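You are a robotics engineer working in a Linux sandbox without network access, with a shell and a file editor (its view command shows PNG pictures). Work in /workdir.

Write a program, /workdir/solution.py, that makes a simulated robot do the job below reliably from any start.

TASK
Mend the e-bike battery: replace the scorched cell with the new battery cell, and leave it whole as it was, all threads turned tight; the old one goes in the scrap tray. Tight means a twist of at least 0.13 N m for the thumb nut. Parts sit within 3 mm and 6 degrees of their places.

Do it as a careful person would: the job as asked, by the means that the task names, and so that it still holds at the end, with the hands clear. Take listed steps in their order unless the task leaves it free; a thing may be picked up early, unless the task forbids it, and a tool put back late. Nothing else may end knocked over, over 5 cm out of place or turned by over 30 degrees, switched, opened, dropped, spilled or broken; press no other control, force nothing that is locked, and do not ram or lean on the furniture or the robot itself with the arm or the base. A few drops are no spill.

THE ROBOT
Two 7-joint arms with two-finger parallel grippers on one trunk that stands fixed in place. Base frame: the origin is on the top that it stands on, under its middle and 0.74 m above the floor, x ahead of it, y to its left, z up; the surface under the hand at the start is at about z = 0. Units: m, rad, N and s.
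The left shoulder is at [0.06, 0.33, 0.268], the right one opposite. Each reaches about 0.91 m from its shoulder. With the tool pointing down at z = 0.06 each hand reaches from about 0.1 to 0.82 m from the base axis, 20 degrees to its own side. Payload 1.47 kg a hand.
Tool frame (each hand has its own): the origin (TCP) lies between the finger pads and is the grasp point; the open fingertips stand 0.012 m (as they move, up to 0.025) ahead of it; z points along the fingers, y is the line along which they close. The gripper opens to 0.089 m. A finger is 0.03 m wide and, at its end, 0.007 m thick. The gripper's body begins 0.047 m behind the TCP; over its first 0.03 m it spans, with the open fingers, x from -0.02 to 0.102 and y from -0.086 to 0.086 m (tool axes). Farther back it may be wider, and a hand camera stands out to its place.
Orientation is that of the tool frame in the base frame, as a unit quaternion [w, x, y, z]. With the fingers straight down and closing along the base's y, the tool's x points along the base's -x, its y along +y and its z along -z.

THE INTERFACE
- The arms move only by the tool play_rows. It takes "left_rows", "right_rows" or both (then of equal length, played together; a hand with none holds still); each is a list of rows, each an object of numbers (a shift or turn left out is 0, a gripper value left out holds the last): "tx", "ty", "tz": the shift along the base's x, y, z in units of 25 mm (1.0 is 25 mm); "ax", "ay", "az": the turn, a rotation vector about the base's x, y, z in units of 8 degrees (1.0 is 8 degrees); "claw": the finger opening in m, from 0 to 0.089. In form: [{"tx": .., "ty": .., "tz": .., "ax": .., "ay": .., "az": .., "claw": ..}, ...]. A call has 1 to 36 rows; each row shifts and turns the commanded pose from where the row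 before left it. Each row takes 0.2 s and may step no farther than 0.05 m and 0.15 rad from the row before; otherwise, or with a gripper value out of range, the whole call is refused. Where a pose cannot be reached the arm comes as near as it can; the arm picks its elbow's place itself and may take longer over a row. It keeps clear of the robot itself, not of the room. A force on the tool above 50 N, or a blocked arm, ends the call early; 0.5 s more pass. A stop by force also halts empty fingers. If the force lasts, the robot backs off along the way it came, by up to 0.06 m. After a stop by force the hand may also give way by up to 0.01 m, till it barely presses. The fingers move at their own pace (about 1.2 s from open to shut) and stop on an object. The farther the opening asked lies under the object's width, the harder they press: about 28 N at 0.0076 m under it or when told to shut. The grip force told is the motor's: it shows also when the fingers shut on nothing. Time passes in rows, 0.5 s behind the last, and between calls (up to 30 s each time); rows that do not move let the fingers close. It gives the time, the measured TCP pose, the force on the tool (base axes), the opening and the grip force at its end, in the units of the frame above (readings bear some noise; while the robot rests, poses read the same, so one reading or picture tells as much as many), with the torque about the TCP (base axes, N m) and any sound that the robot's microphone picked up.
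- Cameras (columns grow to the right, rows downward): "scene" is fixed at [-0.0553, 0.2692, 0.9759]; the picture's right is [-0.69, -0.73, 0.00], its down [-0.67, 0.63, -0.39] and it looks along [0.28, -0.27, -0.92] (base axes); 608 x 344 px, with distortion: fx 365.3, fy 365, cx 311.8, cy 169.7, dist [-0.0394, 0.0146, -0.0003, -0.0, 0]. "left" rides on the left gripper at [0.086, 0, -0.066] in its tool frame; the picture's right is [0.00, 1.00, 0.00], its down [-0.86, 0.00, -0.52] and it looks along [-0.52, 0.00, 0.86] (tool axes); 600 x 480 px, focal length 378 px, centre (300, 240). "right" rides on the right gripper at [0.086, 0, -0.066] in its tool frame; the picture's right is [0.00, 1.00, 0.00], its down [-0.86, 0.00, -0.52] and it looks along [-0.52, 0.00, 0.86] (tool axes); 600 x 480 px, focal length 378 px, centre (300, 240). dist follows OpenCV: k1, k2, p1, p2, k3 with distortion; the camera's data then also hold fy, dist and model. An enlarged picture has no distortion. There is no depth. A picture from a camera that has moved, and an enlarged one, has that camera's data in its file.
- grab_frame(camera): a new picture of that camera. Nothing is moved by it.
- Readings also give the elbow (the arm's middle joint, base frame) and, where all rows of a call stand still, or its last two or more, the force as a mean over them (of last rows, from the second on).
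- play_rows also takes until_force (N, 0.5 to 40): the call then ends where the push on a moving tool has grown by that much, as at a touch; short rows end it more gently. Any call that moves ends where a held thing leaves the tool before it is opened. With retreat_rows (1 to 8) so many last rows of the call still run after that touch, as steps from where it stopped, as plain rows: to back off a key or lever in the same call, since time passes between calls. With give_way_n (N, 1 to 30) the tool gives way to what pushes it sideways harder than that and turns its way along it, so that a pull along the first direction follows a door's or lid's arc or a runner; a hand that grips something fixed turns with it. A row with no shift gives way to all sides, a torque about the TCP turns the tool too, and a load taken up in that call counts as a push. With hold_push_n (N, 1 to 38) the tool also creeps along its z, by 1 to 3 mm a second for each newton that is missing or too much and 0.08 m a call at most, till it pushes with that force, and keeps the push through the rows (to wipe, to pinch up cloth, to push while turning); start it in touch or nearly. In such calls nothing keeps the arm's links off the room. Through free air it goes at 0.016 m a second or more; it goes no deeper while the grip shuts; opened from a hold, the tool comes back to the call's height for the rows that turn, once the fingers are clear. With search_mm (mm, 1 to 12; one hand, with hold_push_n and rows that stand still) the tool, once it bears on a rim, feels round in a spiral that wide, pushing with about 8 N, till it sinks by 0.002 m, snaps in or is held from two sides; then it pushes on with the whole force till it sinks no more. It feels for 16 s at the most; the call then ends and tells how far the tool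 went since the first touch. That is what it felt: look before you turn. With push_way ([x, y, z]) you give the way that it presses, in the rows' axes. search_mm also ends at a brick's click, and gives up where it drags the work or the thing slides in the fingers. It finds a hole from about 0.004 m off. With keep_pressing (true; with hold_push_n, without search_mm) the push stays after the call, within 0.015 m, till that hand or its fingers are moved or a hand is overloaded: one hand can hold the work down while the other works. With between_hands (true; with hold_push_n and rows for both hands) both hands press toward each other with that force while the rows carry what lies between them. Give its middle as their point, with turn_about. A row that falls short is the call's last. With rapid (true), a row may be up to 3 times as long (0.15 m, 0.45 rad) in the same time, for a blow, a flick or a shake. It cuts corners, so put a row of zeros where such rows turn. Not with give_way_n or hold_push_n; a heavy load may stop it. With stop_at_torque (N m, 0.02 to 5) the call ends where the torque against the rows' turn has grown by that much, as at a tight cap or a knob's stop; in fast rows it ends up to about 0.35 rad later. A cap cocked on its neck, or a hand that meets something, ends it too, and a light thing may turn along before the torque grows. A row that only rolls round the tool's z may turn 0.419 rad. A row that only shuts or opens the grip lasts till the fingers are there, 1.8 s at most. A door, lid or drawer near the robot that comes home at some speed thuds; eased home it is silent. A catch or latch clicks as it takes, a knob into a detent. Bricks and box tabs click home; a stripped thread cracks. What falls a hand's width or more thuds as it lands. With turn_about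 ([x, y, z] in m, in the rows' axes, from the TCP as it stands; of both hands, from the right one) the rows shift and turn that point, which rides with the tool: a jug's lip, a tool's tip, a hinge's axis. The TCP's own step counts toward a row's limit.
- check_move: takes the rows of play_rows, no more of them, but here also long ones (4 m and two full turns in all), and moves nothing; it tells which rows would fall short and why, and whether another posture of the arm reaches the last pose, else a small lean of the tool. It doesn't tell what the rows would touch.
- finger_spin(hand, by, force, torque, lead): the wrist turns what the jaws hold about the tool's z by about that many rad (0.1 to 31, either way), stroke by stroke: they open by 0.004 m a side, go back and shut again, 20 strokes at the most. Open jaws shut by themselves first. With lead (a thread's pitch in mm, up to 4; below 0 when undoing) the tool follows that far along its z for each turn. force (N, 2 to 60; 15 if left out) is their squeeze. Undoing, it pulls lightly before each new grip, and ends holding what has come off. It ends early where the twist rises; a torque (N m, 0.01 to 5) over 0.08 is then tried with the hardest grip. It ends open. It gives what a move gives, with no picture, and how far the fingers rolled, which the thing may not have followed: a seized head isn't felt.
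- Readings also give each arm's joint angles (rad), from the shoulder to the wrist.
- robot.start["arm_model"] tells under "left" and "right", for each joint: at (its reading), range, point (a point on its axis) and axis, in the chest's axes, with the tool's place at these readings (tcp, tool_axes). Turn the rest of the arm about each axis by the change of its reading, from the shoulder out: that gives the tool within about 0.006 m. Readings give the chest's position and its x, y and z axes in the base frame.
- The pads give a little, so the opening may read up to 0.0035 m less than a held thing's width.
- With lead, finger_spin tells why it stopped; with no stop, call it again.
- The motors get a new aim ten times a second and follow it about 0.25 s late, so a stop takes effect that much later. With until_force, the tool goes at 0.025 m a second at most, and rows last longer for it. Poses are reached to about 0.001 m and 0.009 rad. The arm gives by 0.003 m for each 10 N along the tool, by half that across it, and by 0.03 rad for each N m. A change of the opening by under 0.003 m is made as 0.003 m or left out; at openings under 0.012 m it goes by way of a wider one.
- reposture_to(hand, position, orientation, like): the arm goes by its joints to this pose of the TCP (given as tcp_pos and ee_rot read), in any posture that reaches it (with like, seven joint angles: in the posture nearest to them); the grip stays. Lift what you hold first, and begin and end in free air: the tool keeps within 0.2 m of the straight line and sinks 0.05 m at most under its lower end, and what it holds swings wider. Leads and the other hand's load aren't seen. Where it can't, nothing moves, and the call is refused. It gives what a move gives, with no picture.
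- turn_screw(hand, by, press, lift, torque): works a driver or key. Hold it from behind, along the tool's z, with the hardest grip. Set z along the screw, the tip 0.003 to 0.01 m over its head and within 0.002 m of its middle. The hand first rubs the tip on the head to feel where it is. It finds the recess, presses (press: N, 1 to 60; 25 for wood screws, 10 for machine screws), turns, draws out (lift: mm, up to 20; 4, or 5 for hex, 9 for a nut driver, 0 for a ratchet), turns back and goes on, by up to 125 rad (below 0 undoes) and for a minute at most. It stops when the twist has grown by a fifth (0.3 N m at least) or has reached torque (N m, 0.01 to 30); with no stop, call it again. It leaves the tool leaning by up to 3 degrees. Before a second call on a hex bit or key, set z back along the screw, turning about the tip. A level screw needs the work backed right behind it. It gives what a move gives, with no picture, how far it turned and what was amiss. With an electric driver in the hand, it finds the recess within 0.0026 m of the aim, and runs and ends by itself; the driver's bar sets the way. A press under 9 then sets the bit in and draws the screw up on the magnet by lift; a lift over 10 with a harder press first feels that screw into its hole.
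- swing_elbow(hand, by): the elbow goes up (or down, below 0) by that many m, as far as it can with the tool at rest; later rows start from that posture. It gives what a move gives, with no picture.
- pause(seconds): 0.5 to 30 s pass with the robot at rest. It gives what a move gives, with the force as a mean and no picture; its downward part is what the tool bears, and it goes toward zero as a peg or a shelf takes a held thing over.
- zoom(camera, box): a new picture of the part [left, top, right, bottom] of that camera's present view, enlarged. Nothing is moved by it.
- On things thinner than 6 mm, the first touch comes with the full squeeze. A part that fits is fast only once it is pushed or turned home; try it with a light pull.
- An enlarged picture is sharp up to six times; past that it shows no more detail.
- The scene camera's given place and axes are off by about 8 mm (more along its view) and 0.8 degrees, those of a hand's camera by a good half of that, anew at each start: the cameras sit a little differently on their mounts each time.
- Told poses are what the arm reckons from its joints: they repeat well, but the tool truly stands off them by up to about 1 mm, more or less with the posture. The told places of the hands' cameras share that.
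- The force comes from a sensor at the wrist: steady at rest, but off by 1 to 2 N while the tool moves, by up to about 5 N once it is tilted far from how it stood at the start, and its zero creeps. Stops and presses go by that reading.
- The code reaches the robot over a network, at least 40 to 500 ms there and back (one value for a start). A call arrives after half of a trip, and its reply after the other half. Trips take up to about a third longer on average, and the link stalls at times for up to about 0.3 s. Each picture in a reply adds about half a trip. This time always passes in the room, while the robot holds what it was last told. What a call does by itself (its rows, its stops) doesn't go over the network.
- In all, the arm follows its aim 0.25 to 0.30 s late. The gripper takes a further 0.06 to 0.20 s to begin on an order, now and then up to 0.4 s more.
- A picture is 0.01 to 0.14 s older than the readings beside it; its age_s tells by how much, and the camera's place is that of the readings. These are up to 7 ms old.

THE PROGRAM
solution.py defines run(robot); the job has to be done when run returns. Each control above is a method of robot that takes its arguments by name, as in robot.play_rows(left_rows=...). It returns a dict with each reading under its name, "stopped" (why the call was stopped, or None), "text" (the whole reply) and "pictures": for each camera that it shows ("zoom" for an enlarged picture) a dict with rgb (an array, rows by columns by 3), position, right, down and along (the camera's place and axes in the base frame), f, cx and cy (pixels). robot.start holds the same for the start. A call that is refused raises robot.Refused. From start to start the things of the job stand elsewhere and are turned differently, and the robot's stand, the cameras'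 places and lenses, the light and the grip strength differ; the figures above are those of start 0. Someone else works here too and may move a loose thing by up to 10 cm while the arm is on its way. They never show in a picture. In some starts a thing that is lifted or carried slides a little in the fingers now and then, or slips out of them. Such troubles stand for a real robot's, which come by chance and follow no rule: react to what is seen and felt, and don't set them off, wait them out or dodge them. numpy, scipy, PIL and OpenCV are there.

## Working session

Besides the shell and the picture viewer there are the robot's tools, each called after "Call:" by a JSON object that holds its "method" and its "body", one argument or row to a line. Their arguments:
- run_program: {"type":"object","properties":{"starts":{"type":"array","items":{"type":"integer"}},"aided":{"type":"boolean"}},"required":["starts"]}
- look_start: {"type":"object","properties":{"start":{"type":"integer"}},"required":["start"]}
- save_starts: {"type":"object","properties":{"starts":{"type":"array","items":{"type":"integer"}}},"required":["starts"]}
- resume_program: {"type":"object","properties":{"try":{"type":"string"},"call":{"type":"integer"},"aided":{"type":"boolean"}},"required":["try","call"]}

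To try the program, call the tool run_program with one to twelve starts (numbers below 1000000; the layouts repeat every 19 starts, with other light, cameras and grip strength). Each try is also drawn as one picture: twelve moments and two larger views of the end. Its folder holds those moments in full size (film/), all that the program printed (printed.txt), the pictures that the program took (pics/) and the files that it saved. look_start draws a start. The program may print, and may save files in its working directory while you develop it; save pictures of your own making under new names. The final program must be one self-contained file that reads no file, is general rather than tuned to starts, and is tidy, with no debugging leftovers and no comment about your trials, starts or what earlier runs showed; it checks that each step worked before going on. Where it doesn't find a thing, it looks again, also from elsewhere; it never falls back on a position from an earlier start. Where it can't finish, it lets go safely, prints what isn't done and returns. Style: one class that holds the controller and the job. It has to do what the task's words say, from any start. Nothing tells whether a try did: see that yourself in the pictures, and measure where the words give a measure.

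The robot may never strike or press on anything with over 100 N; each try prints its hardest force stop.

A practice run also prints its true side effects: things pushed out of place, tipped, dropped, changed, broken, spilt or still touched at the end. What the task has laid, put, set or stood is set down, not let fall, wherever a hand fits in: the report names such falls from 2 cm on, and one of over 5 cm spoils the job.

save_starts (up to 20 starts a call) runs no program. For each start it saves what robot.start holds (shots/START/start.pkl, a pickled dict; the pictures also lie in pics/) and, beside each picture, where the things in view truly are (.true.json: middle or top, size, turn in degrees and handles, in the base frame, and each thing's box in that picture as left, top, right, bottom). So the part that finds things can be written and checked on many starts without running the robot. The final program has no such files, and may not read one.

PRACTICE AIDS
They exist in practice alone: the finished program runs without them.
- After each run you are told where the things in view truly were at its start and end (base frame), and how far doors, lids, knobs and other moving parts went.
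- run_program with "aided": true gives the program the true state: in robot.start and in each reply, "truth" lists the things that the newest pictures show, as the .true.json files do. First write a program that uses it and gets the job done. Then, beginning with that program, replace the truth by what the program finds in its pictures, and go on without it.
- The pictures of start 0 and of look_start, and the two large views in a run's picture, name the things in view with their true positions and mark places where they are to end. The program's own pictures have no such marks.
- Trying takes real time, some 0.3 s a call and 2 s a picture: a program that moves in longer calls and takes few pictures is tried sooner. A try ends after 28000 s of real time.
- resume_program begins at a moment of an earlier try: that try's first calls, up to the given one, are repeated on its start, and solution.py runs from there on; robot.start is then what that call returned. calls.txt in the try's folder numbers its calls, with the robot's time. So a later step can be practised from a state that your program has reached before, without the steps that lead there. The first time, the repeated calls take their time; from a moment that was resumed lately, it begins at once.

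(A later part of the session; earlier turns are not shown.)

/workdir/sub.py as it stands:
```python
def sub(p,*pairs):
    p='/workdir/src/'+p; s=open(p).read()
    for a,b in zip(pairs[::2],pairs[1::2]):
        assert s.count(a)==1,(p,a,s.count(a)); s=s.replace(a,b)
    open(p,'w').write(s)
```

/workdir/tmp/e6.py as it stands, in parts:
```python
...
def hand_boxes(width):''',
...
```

```bash
cd /workdir && ls && wc -l src/* && diff -r src src_032 && echo same && cat tmp/e6.py
```

```text
__pycache__
build.sh
dev0.py
dev025.py
dev1.py
devsol.py
explib.py
final.py
geo.py
lg.sh
log.txt
mock.py
mont.py
pics
rep.py
res.py
runs
shots
showp.py
showq.py
sm.sh
solution.py
src
src_023
src_025
src_032
start0
sub.py
t1.py
t2.py
t3.py
t4.py
t5.py
t6.py
tmp
topv.py
  149 src/a_head.py
  167 src/b_motion.py
  240 src/c_vision.py
  300 src/d_plan.py
  269 src/e_handle.py
  131 src/f_job.py
  102 src/z_dev.py
 1358 total
same
from sub import sub
sub('a_head.py', "= 0.27, 0.268, 0.046, 7.0, 0.089, 0.0005", "= 0.27, 0.268, 0.066, 7.0, 0.089, 0.0005",
'''def hand_boxes(width):''', '''def finger_depth(width, tilt):
    """How far the lowest corner of a finger lies under the TCP."""
    return fingertip(width) * np.cos(np.radians(tilt)) + 0.015 * np.sin(np.radians(abs(tilt)))


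def hand_boxes(width):''',
"self.places, self.seats, self.lost = {}, {}, []", "self.places, self.seats, self.lost, self.spent = {}, {}, [], []")

sub('b_motion.py', '''    def reposture(self, heading, reach, height, joints):
        """Go by the joints to a pose straight out from the shoulder; heading is in degrees."""
        place = self.posts[self.hand] + reach * np.array([np.cos(np.radians(heading)), np.sin(np.radians(heading))])
        goal = pose((*place, height), heading - 180)
        self.call('reposture_to', hand=self.hand, position=goal[:3].tolist(), like=joints,
                  orientation=np.roll(Rotation.from_matrix(tool_axes(goal)).as_quat(), 1).tolist())
        self.aim = None
        self.follow()
''', '''    def solved(self, joints, tool):
        """The joint angles that bring the hand to a pose near by with the least change, as the arm does it."""
        model = self.robot.start['arm_model'][self.hand]
        for _ in range(2):
            turn, shift, links = np.eye(3), np.array([0, 0, SHOULDER]), []
            for point, axis, angle in zip(model['point'], model['axis'], joints - model['at']):
                point, axis = turn @ point + shift, turn @ axis
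                step = cv2.Rodrigues(axis * angle)[0]
                turn, shift = step @ turn, step @ (shift - point) + point
                links.append((point, axis))
            points, spindles = np.moveaxis(np.array(links), 1, 0)
            place, spin = turn @ model['tcp'] + shift, tool_axes(tool) @ model['tool_axes'] @ turn.T
            jacobian = np.hstack([np.cross(spindles, place - points), spindles]).T
            joints = joints + np.linalg.pinv(jacobian, 0.01) @ np.r_[tool[:3] - place, cv2.Rodrigues(spin)[0].ravel()]
        return joints

    def reposture(self, tool, joints):
        self.call('reposture_to', hand=self.hand, position=tool[:3].tolist(), like=list(map(float, joints)),
                  orientation=np.roll(Rotation.from_matrix(tool_axes(tool)).as_quat(), 1).tolist())
        self.aim, self.aim_axes = tool, tool_axes(tool)

    def ease_elbow(self, path):
        """Swing the elbow beforehand if it would drift far to one side along a path. Tells whether it was swung."""
        tools = [tool for leg in zip([self.aim, *path], path) for tool in self.between(*leg, 0.05, 20)]

        def sway(joints):
            return max(abs(later[2]) for later in itertools.accumulate(tools, self.solved, initial=joints))

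        joints, best = self.sensed('joint angles'), []
        least = sway(joints) - 0.3
        for side in (-1, 1) if least > 0.6 else ():
            steps = [joints]
            while len(steps) < 7:
                steps.append(self.solved(steps[-1] + 0.6 * side * np.eye(7)[2], self.aim))
                worst = sway(steps[-1]) + 0.04 * len(steps)
                if worst < least:
                    best, least = steps[1:], worst
        with contextlib.suppress(RuntimeError):
            for joints in best:
                self.reposture(self.aim, joints)
        self.check_load()
        return bool(best)
''',
'''        self.reposture(0, 0.32, SAFE_HEIGHT + 0.02, [0, -0.5, 0, 2.1, 0, 1.5, 0])''', '''        self.reposture(raised(ready, 0.02), [0, -0.5, 0, 2.1, 0, 1.5, 0])''',
'''            self.reposture(20, 0.37, 0.56, [1.75, -0.1, -2.1, 0.9, 0, 2.25, 0])''', '''            self.reposture(pose((*(self.posts['left'] + [0.348, 0.127]), 0.56), -160), [1.75, -0.1, -2.1, 0.9, 0, 2.25, 0])''',
"[2]) > 0.7:", "[2]) > 1.0:")
sub('a_head.py', "import functools\n", "import contextlib\nimport functools\n")

sub('d_plan.py', '''            raise RuntimeError(f'the {name} is nowhere to be seen')
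        self.places[name] = place
''', '''            raise RuntimeError(f'the {name} is nowhere to be seen')
        self.places[name] = place
        self.heights[self.footprint(name, place, 0.03) & (self.heights == WALL)] = 0
''',
"> 0.57))] = 1.0", "> 0.57))] = WALL",
'''                verdict = self.reachable(way[:-2:len(way) // 16 + 1] + way[-2:] + work[1:])
''', '''                path = way[:-2:len(way) // 16 + 1] + way[-2:] + work[1:]
                verdict = self.reachable(path)
                if verdict is not None and self.ease_elbow(path):
                    verdict = self.reachable(path)
''',
'''    def free_places(self''', '''    def make_room(self):
        """If the arm is hemmed in and cannot rise, shift it sideways to where it can."""
        hull, ground = self.hull(self.sensed('grip_width')), self.ground((), 0)
        for step in sorted(box([(-0.06, 0.06), (-0.06, 0.06), (0, 0)], 0.03), key=np.linalg.norm):
            aside = shifted(self.aim, step)
            if (not step.any() or self.clear([self.aim, aside], hull, ground, 0)) and self.reachable([aside, raised(aside, 0.05)]):
                self.move(aside, slack=0.1)
                return

    def free_places(self''')
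sub('a_head.py', "TRAVEL_HEIGHT, CLUTTER_TOP, SAFE_HEIGHT = 0.14, 0.29, 0.36", "TRAVEL_HEIGHT, CLUTTER_TOP, SAFE_HEIGHT, WALL = 0.14, 0.29, 0.36, 1.0")
sub('c_vision.py', "(self.heights < 1)", "(self.heights < WALL)")

s=open('src/e_handle.py').read()
a=s.index('    def upright_grips'); b=s.index('    def squeeze')
s=s[:a]+'''    def upright_grips(self, name, tilts=(0,), asides=(0,)):
        """Grips on a thing that stands; aside draws the pads partly off it, to keep them from what is behind it.

        A loose round thing is gripped twice, crosswise, where there is room; that centres it.
        """
        thing, place = THINGS[name], self.places[name]
        any_side = thing['round'] and (name not in self.seats or 'nut' in name or not self.on_battery(place))
        any_side = any_side and name != 'old cell' or thing['round'] and not self.on_battery(place)
        yaws = self.radial_yaw(place) + np.array(sorted(range(-165, 180, 15), key=abs)) if any_side else (
            place[3] + np.array([0, 180]))
        for aside, tilt in itertools.product(asides, tilts):
            for twist, yaw in itertools.product((90, -90, 0) if any_side and not tilt and not aside else (0,), yaws):
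                grip = backed(pose(raised(place, thing['rise']), yaw, tilt), thing['behind'])
                if 'nut' in name:
                    grip[:3] = raised(place, finger_depth(0, tilt) - finger_depth(0, 0) + thing['behind'])[:3]
                grip = shifted(grip, (aside if tilt > 0 else -aside) * axes(pose(grip, yaw))[:, 0])
                yield [shifted(grip, yaw=-twist / 2), shifted(grip, yaw=twist / 2)] if twist else [grip]

    @staticmethod
    def lying_grips(place, ways, points):
        """Grips on a lying cell at points in its own frame, with the fingers just clear of the table."""
        place = pose(place, place[3] + 180 * (place[4] > 0), -90)
        for (turn, tilt), point in itertools.product(ways, points):
            height = 0.005 + finger_depth(CELL['size'][2 if turn % 180 else 1], tilt)
            yield [pose((*placed(np.array(point), place)[:2], height), place[3] + turn, tilt)]

    def grip_works(self, name, choices):
        """Ways to take a thing: a viewpoint, a nearer one, the grips, the lift and the way out."""
        for grips in choices:
            first, last = grips[0], grips[-1]
            if any(apart(first, old) < 0.01 and abs(wrap(first[3] - old[3])) + abs(first[4] - old[4]) < 20 for old in self.spent):
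                continue
            leaning = last[4] and not self.on_battery(self.places[name])
            lift = raised(last, 0.008 if leaning else 0.022)
            out = backed(lift, 0.05 if leaning else 0.01 * (THINGS[name]['size'][2] > 0.05))
            if THINGS[name]['round']:
                yield [backed(first, 0.08), backed(first, 0.04), *grips, lift, out]
                continue
            for up, ahead in ((0.11, 0.11), (0.16, 0.05), (0.2, 0)):
                yield [shifted(raised(first, up), ahead * axes(first)[:, 0]), raised(first, 0.11), *grips, lift, out]

    def sight(self, name, grips):
        """Come up to a thing for one of the grips, looking twice on the way. Gives the work, aimed anew."""
        for _ in range(5):
            before = self.places[name]
            ignore = self.parts_on_battery() if self.on_battery(before) else (name,)
            work = self.approach(self.grip_works(name, grips()), ignore)
            if work is None or 'cell' in name and self.on_battery(before):
                return work
            viewpoint = self.aim
            self.find(name)
            change = self.places[name] - before
            self.must(bool(abs(change[4]) < 45), f'the {name} does not lie as it did')
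            change[3:] *= [bool(before[4]) or not THINGS[name]['round'], 0]
            work = [tool + change for tool in work]
            if (np.abs(change[:3]).max() > 0.005 or abs(change[3]) > 2.5 or apart(self.aim, viewpoint) > 0.01
                    or not self.reachable(work[1:])):
                continue
            self.move(work[1])
            place, share = self.fit(name, [self.look()], self.places[name])
            if share > 0.4 and apart(place, self.places[name]) < 0.006:
                return work
        raise RuntimeError(f'the {name} does not stay in sight')

'''+s[b:]
s=s.replace('''        any_side = thing['round'] and (name not in self.seats or 'nut' in name or not self.on_battery(place))
        any_side = any_side and name != 'old cell' or thing['round'] and not self.on_battery(place)
''','''        any_side = 'nut' in name or 'cell' in name and not self.on_battery(place)
''')
open('src/e_handle.py','w').write(s)

sub('e_handle.py', '''        """Shut the fingers on a thing, and give way to it if it is fixed."""
        widths = THINGS[name]['size'][1:] if self.places[name][4] else THINGS[name]['size'][1]
''', '''        """Shut the fingers on a thing, and give way to it if it is fixed. Tells whether it is a nut on its rim."""
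        widths = THINGS[name]['size'][1:] if self.places[name][4] or 'nut' in name else THINGS[name]['size'][1]
''',
'''            self.move(shifted(self.aim, across * ((self.grab()['tcp'] - self.aim[:3]) @ across)))
''', '''            self.move(shifted(self.aim, across * ((self.grab()['tcp'] - self.aim[:3]) @ across)))
        return 'nut' in name and self.sensed('grip_width') < 0.017
''',
'''        self.move(backed(work[2], 0.036))
        self.must(self.move(work[2], step=0.005, until_force=4), f'the fingers met something on the way to the {name}')
        self.squeeze(name)
        if len(work) > 4:
            self.move(opening, work[3], turn=20)
            self.squeeze(name)
            self.places[name][:2] = self.aim[:2]
        seated = self.on_battery(self.places[name])
        self.hold(name, opening)
''', '''        _, _, first, *second, lift, out = work
        seated = self.on_battery(self.places[name])
        self.spent += [first] * (THINGS[name]['round'] and not seated)
        self.move(backed(first, 0.036))
        self.must(self.move(first, step=0.005, until_force=4), f'the fingers met something on the way to the {name}')
        on_rim = self.squeeze(name)
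        for grip in second:
            self.move(opening, grip, turn=20)
            if self.squeeze(name):
                self.move(opening, first, turn=20)
                self.squeeze(name)
                on_rim, lift, out = True, pose(lift, first[3]), pose(out, first[3])
            self.places[name][:2] = self.aim[:2]
        self.hold(name, opening, on_rim)
''',
'''        self.must(self.move(raised(self.aim, 0.022), step=0.005, until_force=38), f'the {name} is stuck')
        self.move(work[-1], step=0.02)
        return True
''', '''        self.must(self.move(raised(self.aim, lift[2] - first[2]), step=0.005, until_force=38), f'the {name} is stuck')
        self.move(self.aim + out - lift, step=0.02)
        self.spent = []
        return True
''',
"def hold(self, name, opening):", "def hold(self, name, opening, on_rim=False):",
"                         width=float(self.sensed('grip_width')))", "                         width=float(self.sensed('grip_width')), on_rim=on_rim)",
'''        """Take a cell with whichever hand and grip get at it, the plainest first."""
        if self.places[name][4]:
            styles = [(lambda style=style: self.lying_grips(self.places[name], *style), opening)
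                      for *style, opening in LYING_GRIPS]
            choices = itertools.product(('right', 'left'), styles)
        else:
            tilts = dict.fromkeys((tilt, 0, -15, 15, 30, -30, 45, -45))
            choices = [(hand, (functools.partial(self.upright_grips, name, tilts, shallow), None))
                       for hand, shallow in (('right', 0), ('left', 0), ('left', 0.005), ('right', 0.005))]
        for hand, style in choices:
            self.work_with(hand)
            if self.pick(name, *style):
                return
        raise''', '''        """Take a thing with whichever hand and grip get at it, the plainest first."""
        thing = THINGS[name]
        if self.places[name][4]:
            styles = [(lambda style=style: self.lying_grips(self.places[name], *style), opening)
                      for *style, opening in LYING_GRIPS]
        else:
            tilts = dict.fromkeys(lean for lean in (tilt, 0, -15, 15, 30, -30, 45, -45) if abs(lean) <= thing['lean'])
            grips = functools.partial(self.upright_grips, name, tilts, (0, 0.005, 0.009) if thing['round'] else (0,))
            styles = [(grips, thing['opening'])] + [(grips, 0.031)] * thing['round']
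        for hand, style in itertools.product(('right', 'left'), styles):
            self.work_with(hand)
            if self.pick(name, *style):
                return
        self.spent = []
        raise''',
'''    def pick(self, name, grips=None, opening=None):
        """Take a thing and lift it a little. Tells whether the working hand found a way to it."""
        opening = opening or THINGS[name]['opening']
        self.get_set(opening)
        work = self.sight(name, grips or (lambda: self.upright_grips(name)))
''', '''    def pick(self, name, grips, opening):
        """Take a thing and lift it a little. Tells whether the working hand found a way to it."""
        self.get_set(opening)
        work = self.sight(name, grips)
''',
'''        self.places[name][4] = 90 * round(self.places[name][4] / 90)
''', '''        self.places[name][4] = 90 * round(self.places[name][4] / 90) * ('cell' in name)
''',
'''    def seat(self, works, slack):''', '''    def tip_over(self, quarters):
        """Turn the held nut over by quarter turns; for each it is set down with the hand leaning far back."""
        name, lean = self.held['name'], TIPPED - self.held['tilt']
        places = (pose((*place[:2], 0.016), self.radial_yaw(place) + off, lean)
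                  for place in itertools.islice(self.free_places(name), 40) for off in (90, -90, 120, -120, 60, -60))
        self.must(self.put(places), f'there is no room to turn the {name} over')
        yaw = self.aim[3]
        self.find(name)
        if quarters > 1 and self.pick(name, lambda: [[pose(raised(self.places[name], NUT['behind']), yaw)]], NUT['opening']):
            self.tip_over(quarters - 1)

    def seat(self, works, slack):''',
'''        """Set the held nut on its stud, run it down and turn it tight."""
        _, high, low, _ = self.must(self.seat(self.stroke_works(self.seats[name]), THREAD_LENGTH + 0.0025),
                                    f'there is no way to the stud of the {name}')
        self.places[name], self.held = self.seats[name], None
        self.run_down(name, high, low, self.aim[2] - 0.0008)
''', '''        """Set the held nut on its stud, run it down and turn it tight. Tells whether it was done.

        A nut that is upside down finds no thread and drops over the stud; it is lifted off and turned over.
        """
        work = None if abs(self.held['tilt']) > 5 else self.seat(self.stroke_works(self.seats[name]), THREAD_LENGTH + 0.0025)
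        if work is None:
            return False
        if self.load_pose()[2] < self.seats[name][2] + 0.002:
            self.move(raised(self.aim, 0.025), step=0.005)
            self.tip_over(2)
            return False
        self.places[name], self.held = self.seats[name], None
        self.run_down(name, *work[1:3], self.aim[2] - 0.0008)
        return True
''',
'''                self.move(NUT['opening'])
                self.move(raised(self.aim, 0.03))
''', '''                self.move(NUT['opening'], high, raised(high, 0.03), turn=15)
''')
sub('a_head.py', "opening=0.042, round=True)", "opening=0.042, lean=45, round=True)", "opening=0.04, round=True)", "opening=0.04, lean=30, round=True)",
"opening=0.089, round=False)", "opening=0.089, lean=0, round=False)", "opening=0.045, round=False)", "opening=0.045, lean=0, round=False)",
"finger opening.\nCELL", "finger opening, most lean.\nCELL",
"THREAD_PITCH, THREAD_LENGTH, TRAY_FLOOR = 0.0008, 0.0045, 0.004", "THREAD_PITCH, THREAD_LENGTH, TRAY_FLOOR, TIPPED = 0.0008, 0.0045, 0.004, 66")

sub('f_job.py', '''                self.unscrew(name)
            else:
                self.must(self.pick(name), f'there is no way to the {name}')
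''', '''                self.unscrew(name)
            else:
                self.fetch(name)
''',
'''        """Take a cell and deliver it. Till the grip suits that, set it down on the table and take it anew."""
        for _ in range(4):
            self.fetch(name, tilt)
            if abs(self.held['tilt']) < 50 and not self.held['twist'] and deliver():
                return
            self.put_aside()
''', '''        """Take a thing and deliver it. Till the grip suits that, set it down on the table and take it anew."""
        for _ in range(4):
            self.fetch(name, tilt)
            if self.held['on_rim']:
                self.tip_over(1)
            elif abs(self.held['tilt']) < 50 and not self.held['twist'] and deliver():
                return
            if self.held:
                self.put_aside()
''',
'''        self.work_with('right')
        self.must(self.pick(name), f'there is no way to the {name}')
        if 'nut' in name:
            self.screw_on(name)
        else:
            self.must(self.seat([self.over_seat()], 0.0045 if name == 'cover' else 0.003),
                      f'there is no way to the seat of the {name}')
            if name == 'cover':
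                self.press_home()
            self.let_go()
''', '''        if 'nut' in name:
            self.bring(name, lambda: self.screw_on(name))
            return
        self.bring(name, lambda: self.seat([self.over_seat()], 0.0045 if name == 'cover' else 0.003))
        if name == 'cover':
            self.press_home()
        self.let_go()
''',
'''        if self.held:
            self.put_aside()
        else:
            self.move(min(max(0.04, float(self.sensed('grip_width')) + 0.01), WIDE), slack=0.1)
            self.move(backed(self.aim, np.clip(0.16 - self.aim[2], 0, 0.08)), slack=0.1)
''', '''        if self.held:
            self.make_room()
            self.put_aside()
        else:
            self.move(min(max(0.04, float(self.sensed('grip_width')) + 0.01), WIDE), slack=0.1)
            self.move(backed(self.aim, np.clip(0.16 - self.aim[2], 0, 0.08)), slack=0.1)
            self.make_room()
''',
'''    def attempt(self, step, tries=5):''', '''    def give_up(self):
        """Let go safely: at a free place or, failing that, on whatever is under the hand."""
        if self.held and self.attempt(self.put_aside, 1) and self.held:
            self.move(raised(self.aim, -self.aim[2]), step=0.005, slack=1, until_force=5)
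            self.let_go()
        self.stand_ready()

    def attempt(self, step, tries=5):''',
"self.attempt(self.recover, 1)", "self.attempt(self.give_up, 2)",
"        self.stand_ready()\n        print('The", "        self.attempt(self.stand_ready, 2)\n        print('The")
sub('e_handle.py', '''        """Turn a nut off its stud and end holding it."""
''', '''        """Turn a nut off its stud and end holding it."""
        self.work_with('right')
''')
sub('z_dev.py', "cell_in_seat put_aside'", "cell_in_seat put_aside tip_over give_up make_room'", "heights places seats lost battery", "heights places seats lost spent battery",
"        self.step += 1\n        if self.step < self.skip: return None\n        self.dump()", "        if a: return super().attempt(step, *a)\n        self.step += 1\n        if self.step < self.skip: return None\n        self.dump()")
```

```bash
cd /workdir && cat src/a_head.py src/b_motion.py
```

```text
"""Mend the e-bike battery: swap its scorched cell for the new one and close it up again.

A pose is an array [x, y, z, yaw, tilt] in metres and degrees. For a thing it gives its middle; tilt 0
is upright. For a hand it gives the TCP; tilt 0 is fingers down, with the camera looking toward yaw,
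and a tilt above 0 swings the fingers to the camera's side.
"""
import functools
import itertools

import cv2
import numpy as np
from scipy import ndimage
from scipy.optimize import least_squares
from scipy.spatial.transform import Rotation

# The things: size, colour, grip point over the middle, TCP behind the grip point, finger opening.
CELL = dict(size=(0.021, 0.021, 0.07), rise=0.023, behind=0.012, opening=0.042, round=True)
NUT = dict(size=(0.02, 0.02, 0.012), colour='brass', rise=0.0, behind=0.0215, opening=0.04, round=True)
STUD = dict(size=(0.01, 0.01, 0.098), round=True)
THINGS = {
    'cover': dict(size=(0.313, 0.056, 0.092), colour='grey', rise=0.024, behind=0.0, opening=0.089, round=False),
    'bar': dict(size=(0.293, 0.024, 0.0085), colour='orange', rise=0.0, behind=0.0232, opening=0.045, round=False),
    'first nut': NUT, 'second nut': NUT,
    'new cell': dict(CELL, colour='green'), 'old cell': dict(CELL, colour='brown'),
    'tray': dict(size=(0.11, 0.085, 0.026), colour='red', round=False),
    'base': dict(size=(0.35, 0.056, 0.024), round=False),
    'row': dict(size=(0.24, 0.022, 0.078), round=False),
    'first stud': STUD, 'second stud': STUD,
}
# The battery: where its parts sit (along its axis, height of their middle) and its small measures.
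SEATS = {'cover': (0.0, 0.06), 'bar': (0.0, 0.0823), 'first nut': (0.137, 0.093), 'second nut': (-0.137, 0.093)}
FIXTURES = {'base': (0.0, 0.012), 'row': (0.0, 0.039), 'first stud': (0.137, 0.049), 'second stud': (-0.137, 0.049)}
CELL_SITES, CELL_HEIGHT, RED_END = (np.arange(10) - 4.5) * 0.024, 0.043, 0.014
PLATES, PLATE_SIZE = (np.arange(5) - 2) * 0.048, (0.036, 0.0105, 0.0)
THREAD_PITCH, THREAD_LENGTH, TRAY_FLOOR = 0.0008, 0.0045, 0.004
# The hand camera in the tool frame, and the points of an open finger that bound it in the picture.
LENS_PLACE = {'left': (0.0864, 0.0, -0.0669), 'right': (0.0864, 0.0, -0.0663)}
LENS_AXES = np.array([[0.0, -0.85605, -0.5169], [1.0, 0.0, 0.0], [0.0, -0.5169, 0.85605]])
PAD_EDGE, FINGER_END = np.array([-0.0189, 0.0444, 0.007]), np.array([0.0146, 0.051, 0.012])
# The map of the table, the height above which the hands move freely, and where they look from.
MAP_CORNER, MAP_STEP, MAP_SHAPE = np.array([-0.2, -0.75]), 0.005, (200, 320)
TRAVEL_HEIGHT, CLUTTER_TOP, SAFE_HEIGHT = 0.14, 0.29, 0.36
NODE, YAWS = 4, np.arange(-495, 136, 15)
WRIST, SHOULDER, POST, TURN, WIDE, GIVE = 0.27, 0.268, 0.046, 7.0, 0.089, 0.0005
LOOKOUTS = {
    'left': ((0.38, 0.33, 0), (0.27, 0.1, 0), (0.42, 0.2, 25), (0.41, 0.35, 50), (0.27, 0.45, 10)),
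    'right': ((0.38, -0.3, 0), (0.41, -0.36, 50), (0.42, -0.15, 45), (0.4, 0.05, 25), (0.3, 0.17, 25),
              (0.22, 0.02, 0), (0.27, -0.12, 0)),
}
MORE_LOOKOUTS = {
    'left': ((0.15, 0.06, 0), (0.35, 0.05, 50), (0.3, 0.44, 50), (0.33, 0.22, 0), (0.42, 0.42, 0)),
    'right': ((0.1, -0.07, 45), (0.17, 0.08, 45), (0.32, 0.08, 50), (0.42, -0.2, 0), (0.4, -0.42, 15)),
}
# Grips on a lying cell: those that can stand it up, others across it, and those by its ends. Each kind gives the
# hand's turns from the cell's yaw with its tilts, the grip points in the cell's frame, and the finger opening.
LYING_GRIPS = (
    (((180, 45), (180, 60), (0, -35)), ((0, 0, 0.02),), 0.032),
    ([(turn, tilt) for tilt in (0, 15, -15, 30, 45) for turn in (0, 180)], [(0, 0, z) for z in (0.02, 0, -0.02)], 0.032),
    ([(turn, tilt) for tilt in (0, 15, -15, 30, 45) for turn in (90, -90)], [(0, y, 0) for y in (0, 0.013, -0.013)], WIDE),
)


def pose(place, yaw=0.0, tilt=0.0):
    return np.array([*place[:3], yaw, tilt], float)


def shifted(start, by=(0, 0, 0), yaw=0.0):
    return start + pose(by, yaw)


def raised(start, by):
    return shifted(start, (0, 0, by))


def axes(of):
    """A thing's axes, as columns."""
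    yaw, tilt = np.radians(of[3:5])
    return cv2.Rodrigues(np.array([0, 0, yaw]))[0] @ cv2.Rodrigues(np.array([0, tilt, 0]))[0]


def tool_axes(of):
    return axes(of) * [-1, 1, -1]


def backed(tool, by):
    """A tool pose drawn back along its fingers."""
    return shifted(tool, -by * tool_axes(tool)[:, 2])


def placed(points, at):
    return points @ axes(at).T + at[:3]


def wrap(degrees, span=360):
    return (degrees + span / 2) % span - span / 2


def bearing(vector):
    return np.degrees(np.arctan2(vector[1], vector[0]))


def apart(one, other):
    return np.linalg.norm(one[:2] - other[:2])


def ramp(value, zero, one):
    return np.clip((value - zero) / (one - zero), 0, 1)


def map_cells(points):
    cells = ((points - MAP_CORNER) / MAP_STEP).round().astype(int).clip(0, np.subtract(MAP_SHAPE, 1))
    return cells[..., 0], cells[..., 1]


def node_at(tool):
    return (np.abs(YAWS - tool[3]).argmin(), *np.array(map_cells(tool[:2] + NODE * MAP_STEP / 2)) // NODE)


def box(spans, spacing=1.0):
    """Points that fill a box given by its three (from, to) spans; by default only its corners."""
    ticks = [np.linspace(low, high, int(np.ceil(abs(high - low) / spacing)) + 1) for low, high in spans]
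    return np.array(list(itertools.product(*ticks)))


def block(size, spacing=1.0):
    return box([(-side / 2, side / 2) for side in size], spacing)


def filled(boxes):
    return np.concatenate([box(spans, 0.012) for spans in boxes])


def fingertip(width):
    """How far the fingertips stand ahead of the TCP at an opening."""
    return 0.025 - 0.013 * (max(width - 0.02, 0) / 0.069) ** 2


def hand_boxes(width):
    """The boxes in the tool frame that hold the fingers at this opening, and those of the rest of the hand."""
    tip, half = fingertip(width), width / 2
    links = ((0.009, tip - 0.02, tip), (0.016, tip - 0.045, tip - 0.02), (0.028, tip - 0.065, tip - 0.045),
             (0.047, -0.1, tip - 0.065))
    fingers = [((-0.017, 0.017), (side * half, side * (half + thick)), (back, front))
               for side in (-1, 1) for thick, back, front in links]
    body = [((-0.028, 0.028), (-0.054, 0.054), (-0.13, -0.047)), ((0.028, 0.105), (-0.02, 0.02), (-0.1, -0.047)),
            ((-0.057, -0.028), (-0.02, 0.02), (-0.13, -0.085)), ((-0.045, 0.045), (-0.045, 0.045), (-0.25, -0.13))]
    return fingers, body


class BatteryMender:
    """Controller and job. One hand works at a time; a step that goes wrong raises RuntimeError."""

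    def __init__(self, robot):
        self.robot = robot
        self.reading = robot.start
        self.posts = {hand: np.array(robot.start['arm_model'][hand]['point'][0][:2]) for hand in LENS_PLACE}
        self.hand = self.aim = self.aim_axes = self.held = None
        self.lens_error = {hand: np.zeros(6) for hand in LENS_PLACE}
        self.table_tone = {}
        self.grid = MAP_CORNER + MAP_STEP * np.moveaxis(np.indices(MAP_SHAPE), 0, -1)
        self.heights = np.full(MAP_SHAPE, CLUTTER_TOP, np.float32)
        self.places, self.seats, self.lost = {}, {}, []
        self.battery = self.site = None

    # ---- Moving the working hand ----

    def call(self, control, **arguments):
        try:
            reply = getattr(self.robot, control)(**arguments)
        except self.robot.Refused as refusal:
            raise RuntimeError(f'{control} was refused: {refusal}') from None
        if 'left_tcp_pos' in reply:
            self.reading = reply
        return reply

    def sensed(self, what):
        return np.array(self.reading[f'{self.hand}_{what}'])

    def radial_yaw(self, tool):
        """The yaw at which the wrist stands in the middle of its range."""
        return bearing(backed(tool, WRIST)[:2] - self.posts[self.hand]) - 180

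    def unwound(self, tool):
        middle = self.radial_yaw(tool)
        return pose(tool, middle + wrap(tool[3] - middle), tool[4])

    def as_pose(self, place, matrix):
        yaw = bearing(matrix[:, 1]) - 90
        fingers = matrix[:, 2] @ tool_axes(pose(place, yaw))
        tool = pose(place, yaw, np.degrees(np.arctan2(fingers[0], fingers[2])))
        if self.aim is None:
            return self.unwound(tool)
        return pose(place, self.aim[3] + wrap(yaw - self.aim[3]), tool[4])

    def follow(self, view=None):
        """Take the measured pose, from the readings or more finely from a view, as the commanded one."""
        if view:
            place, matrix = view['tcp'], view['tool']
        else:
            place, matrix = self.sensed('tcp_pos'), Rotation.from_quat(np.roll(self.sensed('ee_rot'), -1)).as_matrix()
        self.aim, self.aim_axes = self.as_pose(place, matrix), matrix

    @staticmethod
    def between(start, goal, step, turn):
        span = goal - start
        count = int(np.ceil(max(1, np.linalg.norm(span[:3]) / step - 0.1, np.linalg.norm(span[3:]) / turn - 0.02)))
        return [start + span * (k + 1) / count for k in range(count)]

    def rows(self, path, step, turn):
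        """Rows through the poses of a path; a plain number in it is a finger opening, None a short rest."""
        rows, here, here_axes = [], self.aim, self.aim_axes
        for goal in path:
            if not isinstance(goal, np.ndarray):
                rows.append({} if goal is None else {'claw': goal})
                continue
            for there in self.between(here, goal, step, turn):
                there_axes = tool_axes(there)
                spin = np.degrees(Rotation.from_matrix(there_axes @ here_axes.T).as_rotvec())
                values = np.r_[(there - here)[:3] / 0.025, spin / 8].round(5).tolist()
                rows.append(dict(zip(('tx', 'ty', 'tz', 'ax', 'ay', 'az'), values)))
                here, here_axes = there, there_axes
        return rows

    def pace(self):
        return 0.025 if self.held else 0.04

    def move(self, *path, step=None, turn=TURN, slack=0.012, **guard):
        """Follow a path and check the outcome. Tells whether it ran to its end, which a guard may prevent."""
        rows = self.rows(path, step or self.pace(), turn)
        for goal in path:
            if isinstance(goal, np.ndarray):
                self.aim, self.aim_axes = goal, tool_axes(goal)
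        for first in range(0, len(rows), 36):
            reply = self.call('play_rows', **{self.hand + '_rows': rows[first:first + 36]}, **guard)
            stopped, cut_short = reply['stopped'], 'out of reach' in reply['text']
            if stopped or cut_short:
                break
        if not stopped and self.lag() > 0.004:
            self.call('pause', seconds=0.5)
        short = self.lag() > slack
        if stopped or cut_short or self.lag() > 0.004 and np.linalg.norm(self.sensed('force')) < 7:
            self.follow()
        self.check_load()
        if stopped and not guard:
            raise RuntimeError(f'the {self.hand} hand was stopped on its way')
        if short and not stopped:
            raise RuntimeError(f'the {self.hand} arm fell short')
        return not stopped

    def lag(self):
        return np.linalg.norm(self.sensed('tcp_pos') - self.aim[:3])

    def touch_down(self, goal, force=3.0):
        """Sink toward a pose till the hand feels a touch. Tells how far above the pose it came to rest."""
        self.move(raised(goal, -0.018), step=0.004, until_force=force)
        return self.aim[2] - goal[2]

    def feel_for_hole(self):
        """Feel round till the held part sinks into its seat, then stop leaning on it."""
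        self.move(*[None] * 3, slack=1, hold_push_n=8, search_mm=5, push_way=[0, 0, -1])
        self.follow()
        relaxed, self.aim = self.aim, shifted(self.aim, -GIVE * self.sensed('force') * (not self.reading['stopped']))
        self.move(relaxed)

    def check_load(self):
        if self.held and self.sensed('grip_width') < self.held['width'] - 0.006:
            name, self.places[self.held['name']] = self.held['name'], self.load_pose()
            self.held = None
            self.lost.append(name)
            raise RuntimeError(f'the {name} slipped out of the fingers')

    def load_pose(self):
        middle, twist = self.aim[:3] + tool_axes(self.aim) @ self.held['offset'], self.held['twist']
        return pose(middle, self.aim[3] + twist, -90 if twist else self.aim[4] - self.held['tilt'])

    def tool_for(self, place):
        """The tool pose that brings the held thing to a place."""
        tool = pose(place, place[3] - self.held['twist'], place[4] + self.held['tilt'])
        return shifted(tool, -tool_axes(tool) @ self.held['offset'])

    def reposture(self, heading, reach, height, joints):
        """Go by the joints to a pose straight out from the shoulder; heading is in degrees."""
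        place = self.posts[self.hand] + reach * np.array([np.cos(np.radians(heading)), np.sin(np.radians(heading))])
        goal = pose((*place, height), heading - 180)
        self.call('reposture_to', hand=self.hand, position=goal[:3].tolist(), like=joints,
                  orientation=np.roll(Rotation.from_matrix(tool_axes(goal)).as_quat(), 1).tolist())
        self.aim = None
        self.follow()

    def stand_ready(self):
        """Lift the hand clear and bring the arm into its plain posture, elbow up."""
        ready = pose((*(self.posts[self.hand] + [0.32, 0]), SAFE_HEIGHT), -180)
        if self.aim[2] < CLUTTER_TOP:
            self.approach([[ready]])
        if self.aim[2] < SAFE_HEIGHT - 0.01:
            self.move(raised(self.aim, SAFE_HEIGHT - self.aim[2]), slack=0.1)
        self.reposture(0, 0.32, SAFE_HEIGHT + 0.02, [0, -0.5, 0, 2.1, 0, 1.5, 0])

    def get_set(self, opening):
        """Before taking a thing: undo any swing of the elbow, and open the fingers."""
        if abs(self.sensed('joint angles')[2]) > 0.7:
            self.stand_ready()
        self.move(opening)

    def work_with(self, hand):
        """Change hands. The left arm rests high, with the bulge of its shoulder turned away from the battery."""
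        if hand == self.hand:
            return
        if self.hand:
            self.stand_ready()
        if self.hand == 'left':
            self.reposture(20, 0.37, 0.56, [1.75, -0.1, -2.1, 0.9, 0, 2.25, 0])
        self.hand, self.aim = hand, None
        self.follow()
        self.stand_ready()
```

```bash
cd /workdir && python - <<'EOF'
s=open('tmp/e6.py').read()
s=s.replace('''def hand_boxes(width):\'\'\',
"self.places, self.seats, self.lost = {}, {}, []", "self.places, self.seats, self.lost, self.spent = {}, {}, [], []")
''','''def hand_boxes(width):\'\'\')
sub('b_motion.py', "self.places, self.seats, self.lost = {}, {}, []", "self.places, self.seats, self.lost, self.spent = {}, {}, [], []")
''')
open('tmp/e6.py','w').write(s)
EOF
cat sub.py; PYTHONPATH=. python tmp/e6.py && ./build.sh && cat mock.py
```

```text
def sub(p,*pairs):
    p='/workdir/src/'+p; s=open(p).read()
    for a,b in zip(pairs[::2],pairs[1::2]):
        assert s.count(a)==1,(p,a,s.count(a)); s=s.replace(a,b)
    open(p,'w').write(s)
1355 final.py
"""planner-only stand-in: perfect sight and touch, recorded maps"""
import sys; sys.path.insert(0,'/workdir')
from rep import *
import copy
def state(run):
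    f='/workdir/tmp/state_%s.pkl'%os.path.basename(path(run))
    if not os.path.exists(f):
        m=Dev(Replay(run),'/workdir/tmp/log.txt'); m.survey()
        pickle.dump({k:getattr(m,k) for k in('heights','places','battery','posts','aim','aim_axes','hand')},open(f,'wb'))
    return pickle.load(open(f,'rb'))
class Mock(BatteryMender):
    def __init__(s,st,verbose=False):
        class R: start={'arm_model':{h:{'point':[st['posts'][h]]} for h in LENS_PLACE}}
        super().__init__(R); s.__dict__.update(copy.deepcopy(st)); s.w=.089; s.reading={'text':'snap'}; s.v=verbose; s.trail=[]; s.events=[]
    def sensed(s,what): return np.array({'grip_width':s.w,'joint angles':np.zeros(7),'tcp_pos':s.aim[:3],'force':np.zeros(3)}[what])
    def move(s,*path,**k):
        for g in path:
            if isinstance(g,np.ndarray): s.aim,s.aim_axes=g.copy(),tool_axes(g); s.trail.append((g,s.held and s.held['name']))
            elif g is not None: s.w=g or 0.02
        return not k.get('stop_at_torque')
    def follow(s,view=None): pass
    def look(s): return None
    def reachable(s,path): return all(abs(t[3]-s.radial_yaw(t))<172 for t in path) and all(np.hypot(*(backed(t,WRIST)[:2]-s.posts[s.hand]))>.215 and min(np.hypot(*(backed(t,d)[:2]-p)) for d in(.1,.2,.27) for p in([0,0],*s.posts.values()))>.115 for t in path)
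    def reposture(s,heading,reach,height,joints): s.aim=pose((*(s.posts[s.hand]+[reach,0]),height),-180); s.aim_axes=tool_axes(s.aim)
    def work_with(s,hand):
        if hand!=s.hand: s.stand_ready(); s.hand=hand; s.reposture(0,.32,.38,0)
    def find(s,name):
        p=s.places[name]
        if p[4]>45: s.places[name]=pose(p,p[3]+180,-90)
    def fit(s,name,views,at,**k): return at,1
    def measure_load(s): pass
    def squeeze(s,name):
        s.w=THINGS[name]['size'][1]
    def touch_down(s,goal,force=3): s.move(goal); return 0
    def comes_off(s): return True
    def press_home(s): pass
    def inspect_row(s):
        s.work_with('right')
        views=[s.on_axis(0,0.19)+pose(side*out*axes(s.battery)[:,1],-90*side) for out in(.05,.01) for side in(1,-1)]
        s.must(s.approach([v] for v in views),'no view'); e=np.eye(10)[4]
        return None,lambda c,a,b: {'green':1-e,'brown':e,'red':e}[c]
    def hold(s,name,opening):
        super().hold(name,opening); s.events.append(('take',name,s.hand[0],s.aim.round(3).tolist()))
        if s.v: print(*s.events[-1])
    def let_go(s):
        s.events.append(('put',s.held['name'],s.aim.round(3).tolist()))
        if s.v: print('   ',*s.events[-1])
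        super().let_go()
    def attempt(s,step,tries=1):
        try: step()
        except RuntimeError as e: return e
RUNS={}
for d in sorted(glob.glob('/workdir/runs/02[3-9]_start*')+glob.glob('/workdir/runs/0[3-9]?_start*')):
    if os.path.exists(d+'/rec.pkl') or os.path.exists('/workdir/tmp/state_%s.pkl'%os.path.basename(d)): RUNS.setdefault(int(d.split('start')[1])%19,d)
if __name__=='__main__':
    for k in (map(int,sys.argv[2:]) if sys.argv[2:] else sorted(RUNS)):
        m=Mock(state(RUNS[k]),sys.argv[1]=='v'); t=time.time(); m.survey=lambda:None; print('layout',k,end=' ')
        m.run(); print('   ',[e[2:] for e in m.events if e[:2]==('take','new cell')],'%.0fs'%(time.time()-t))
```

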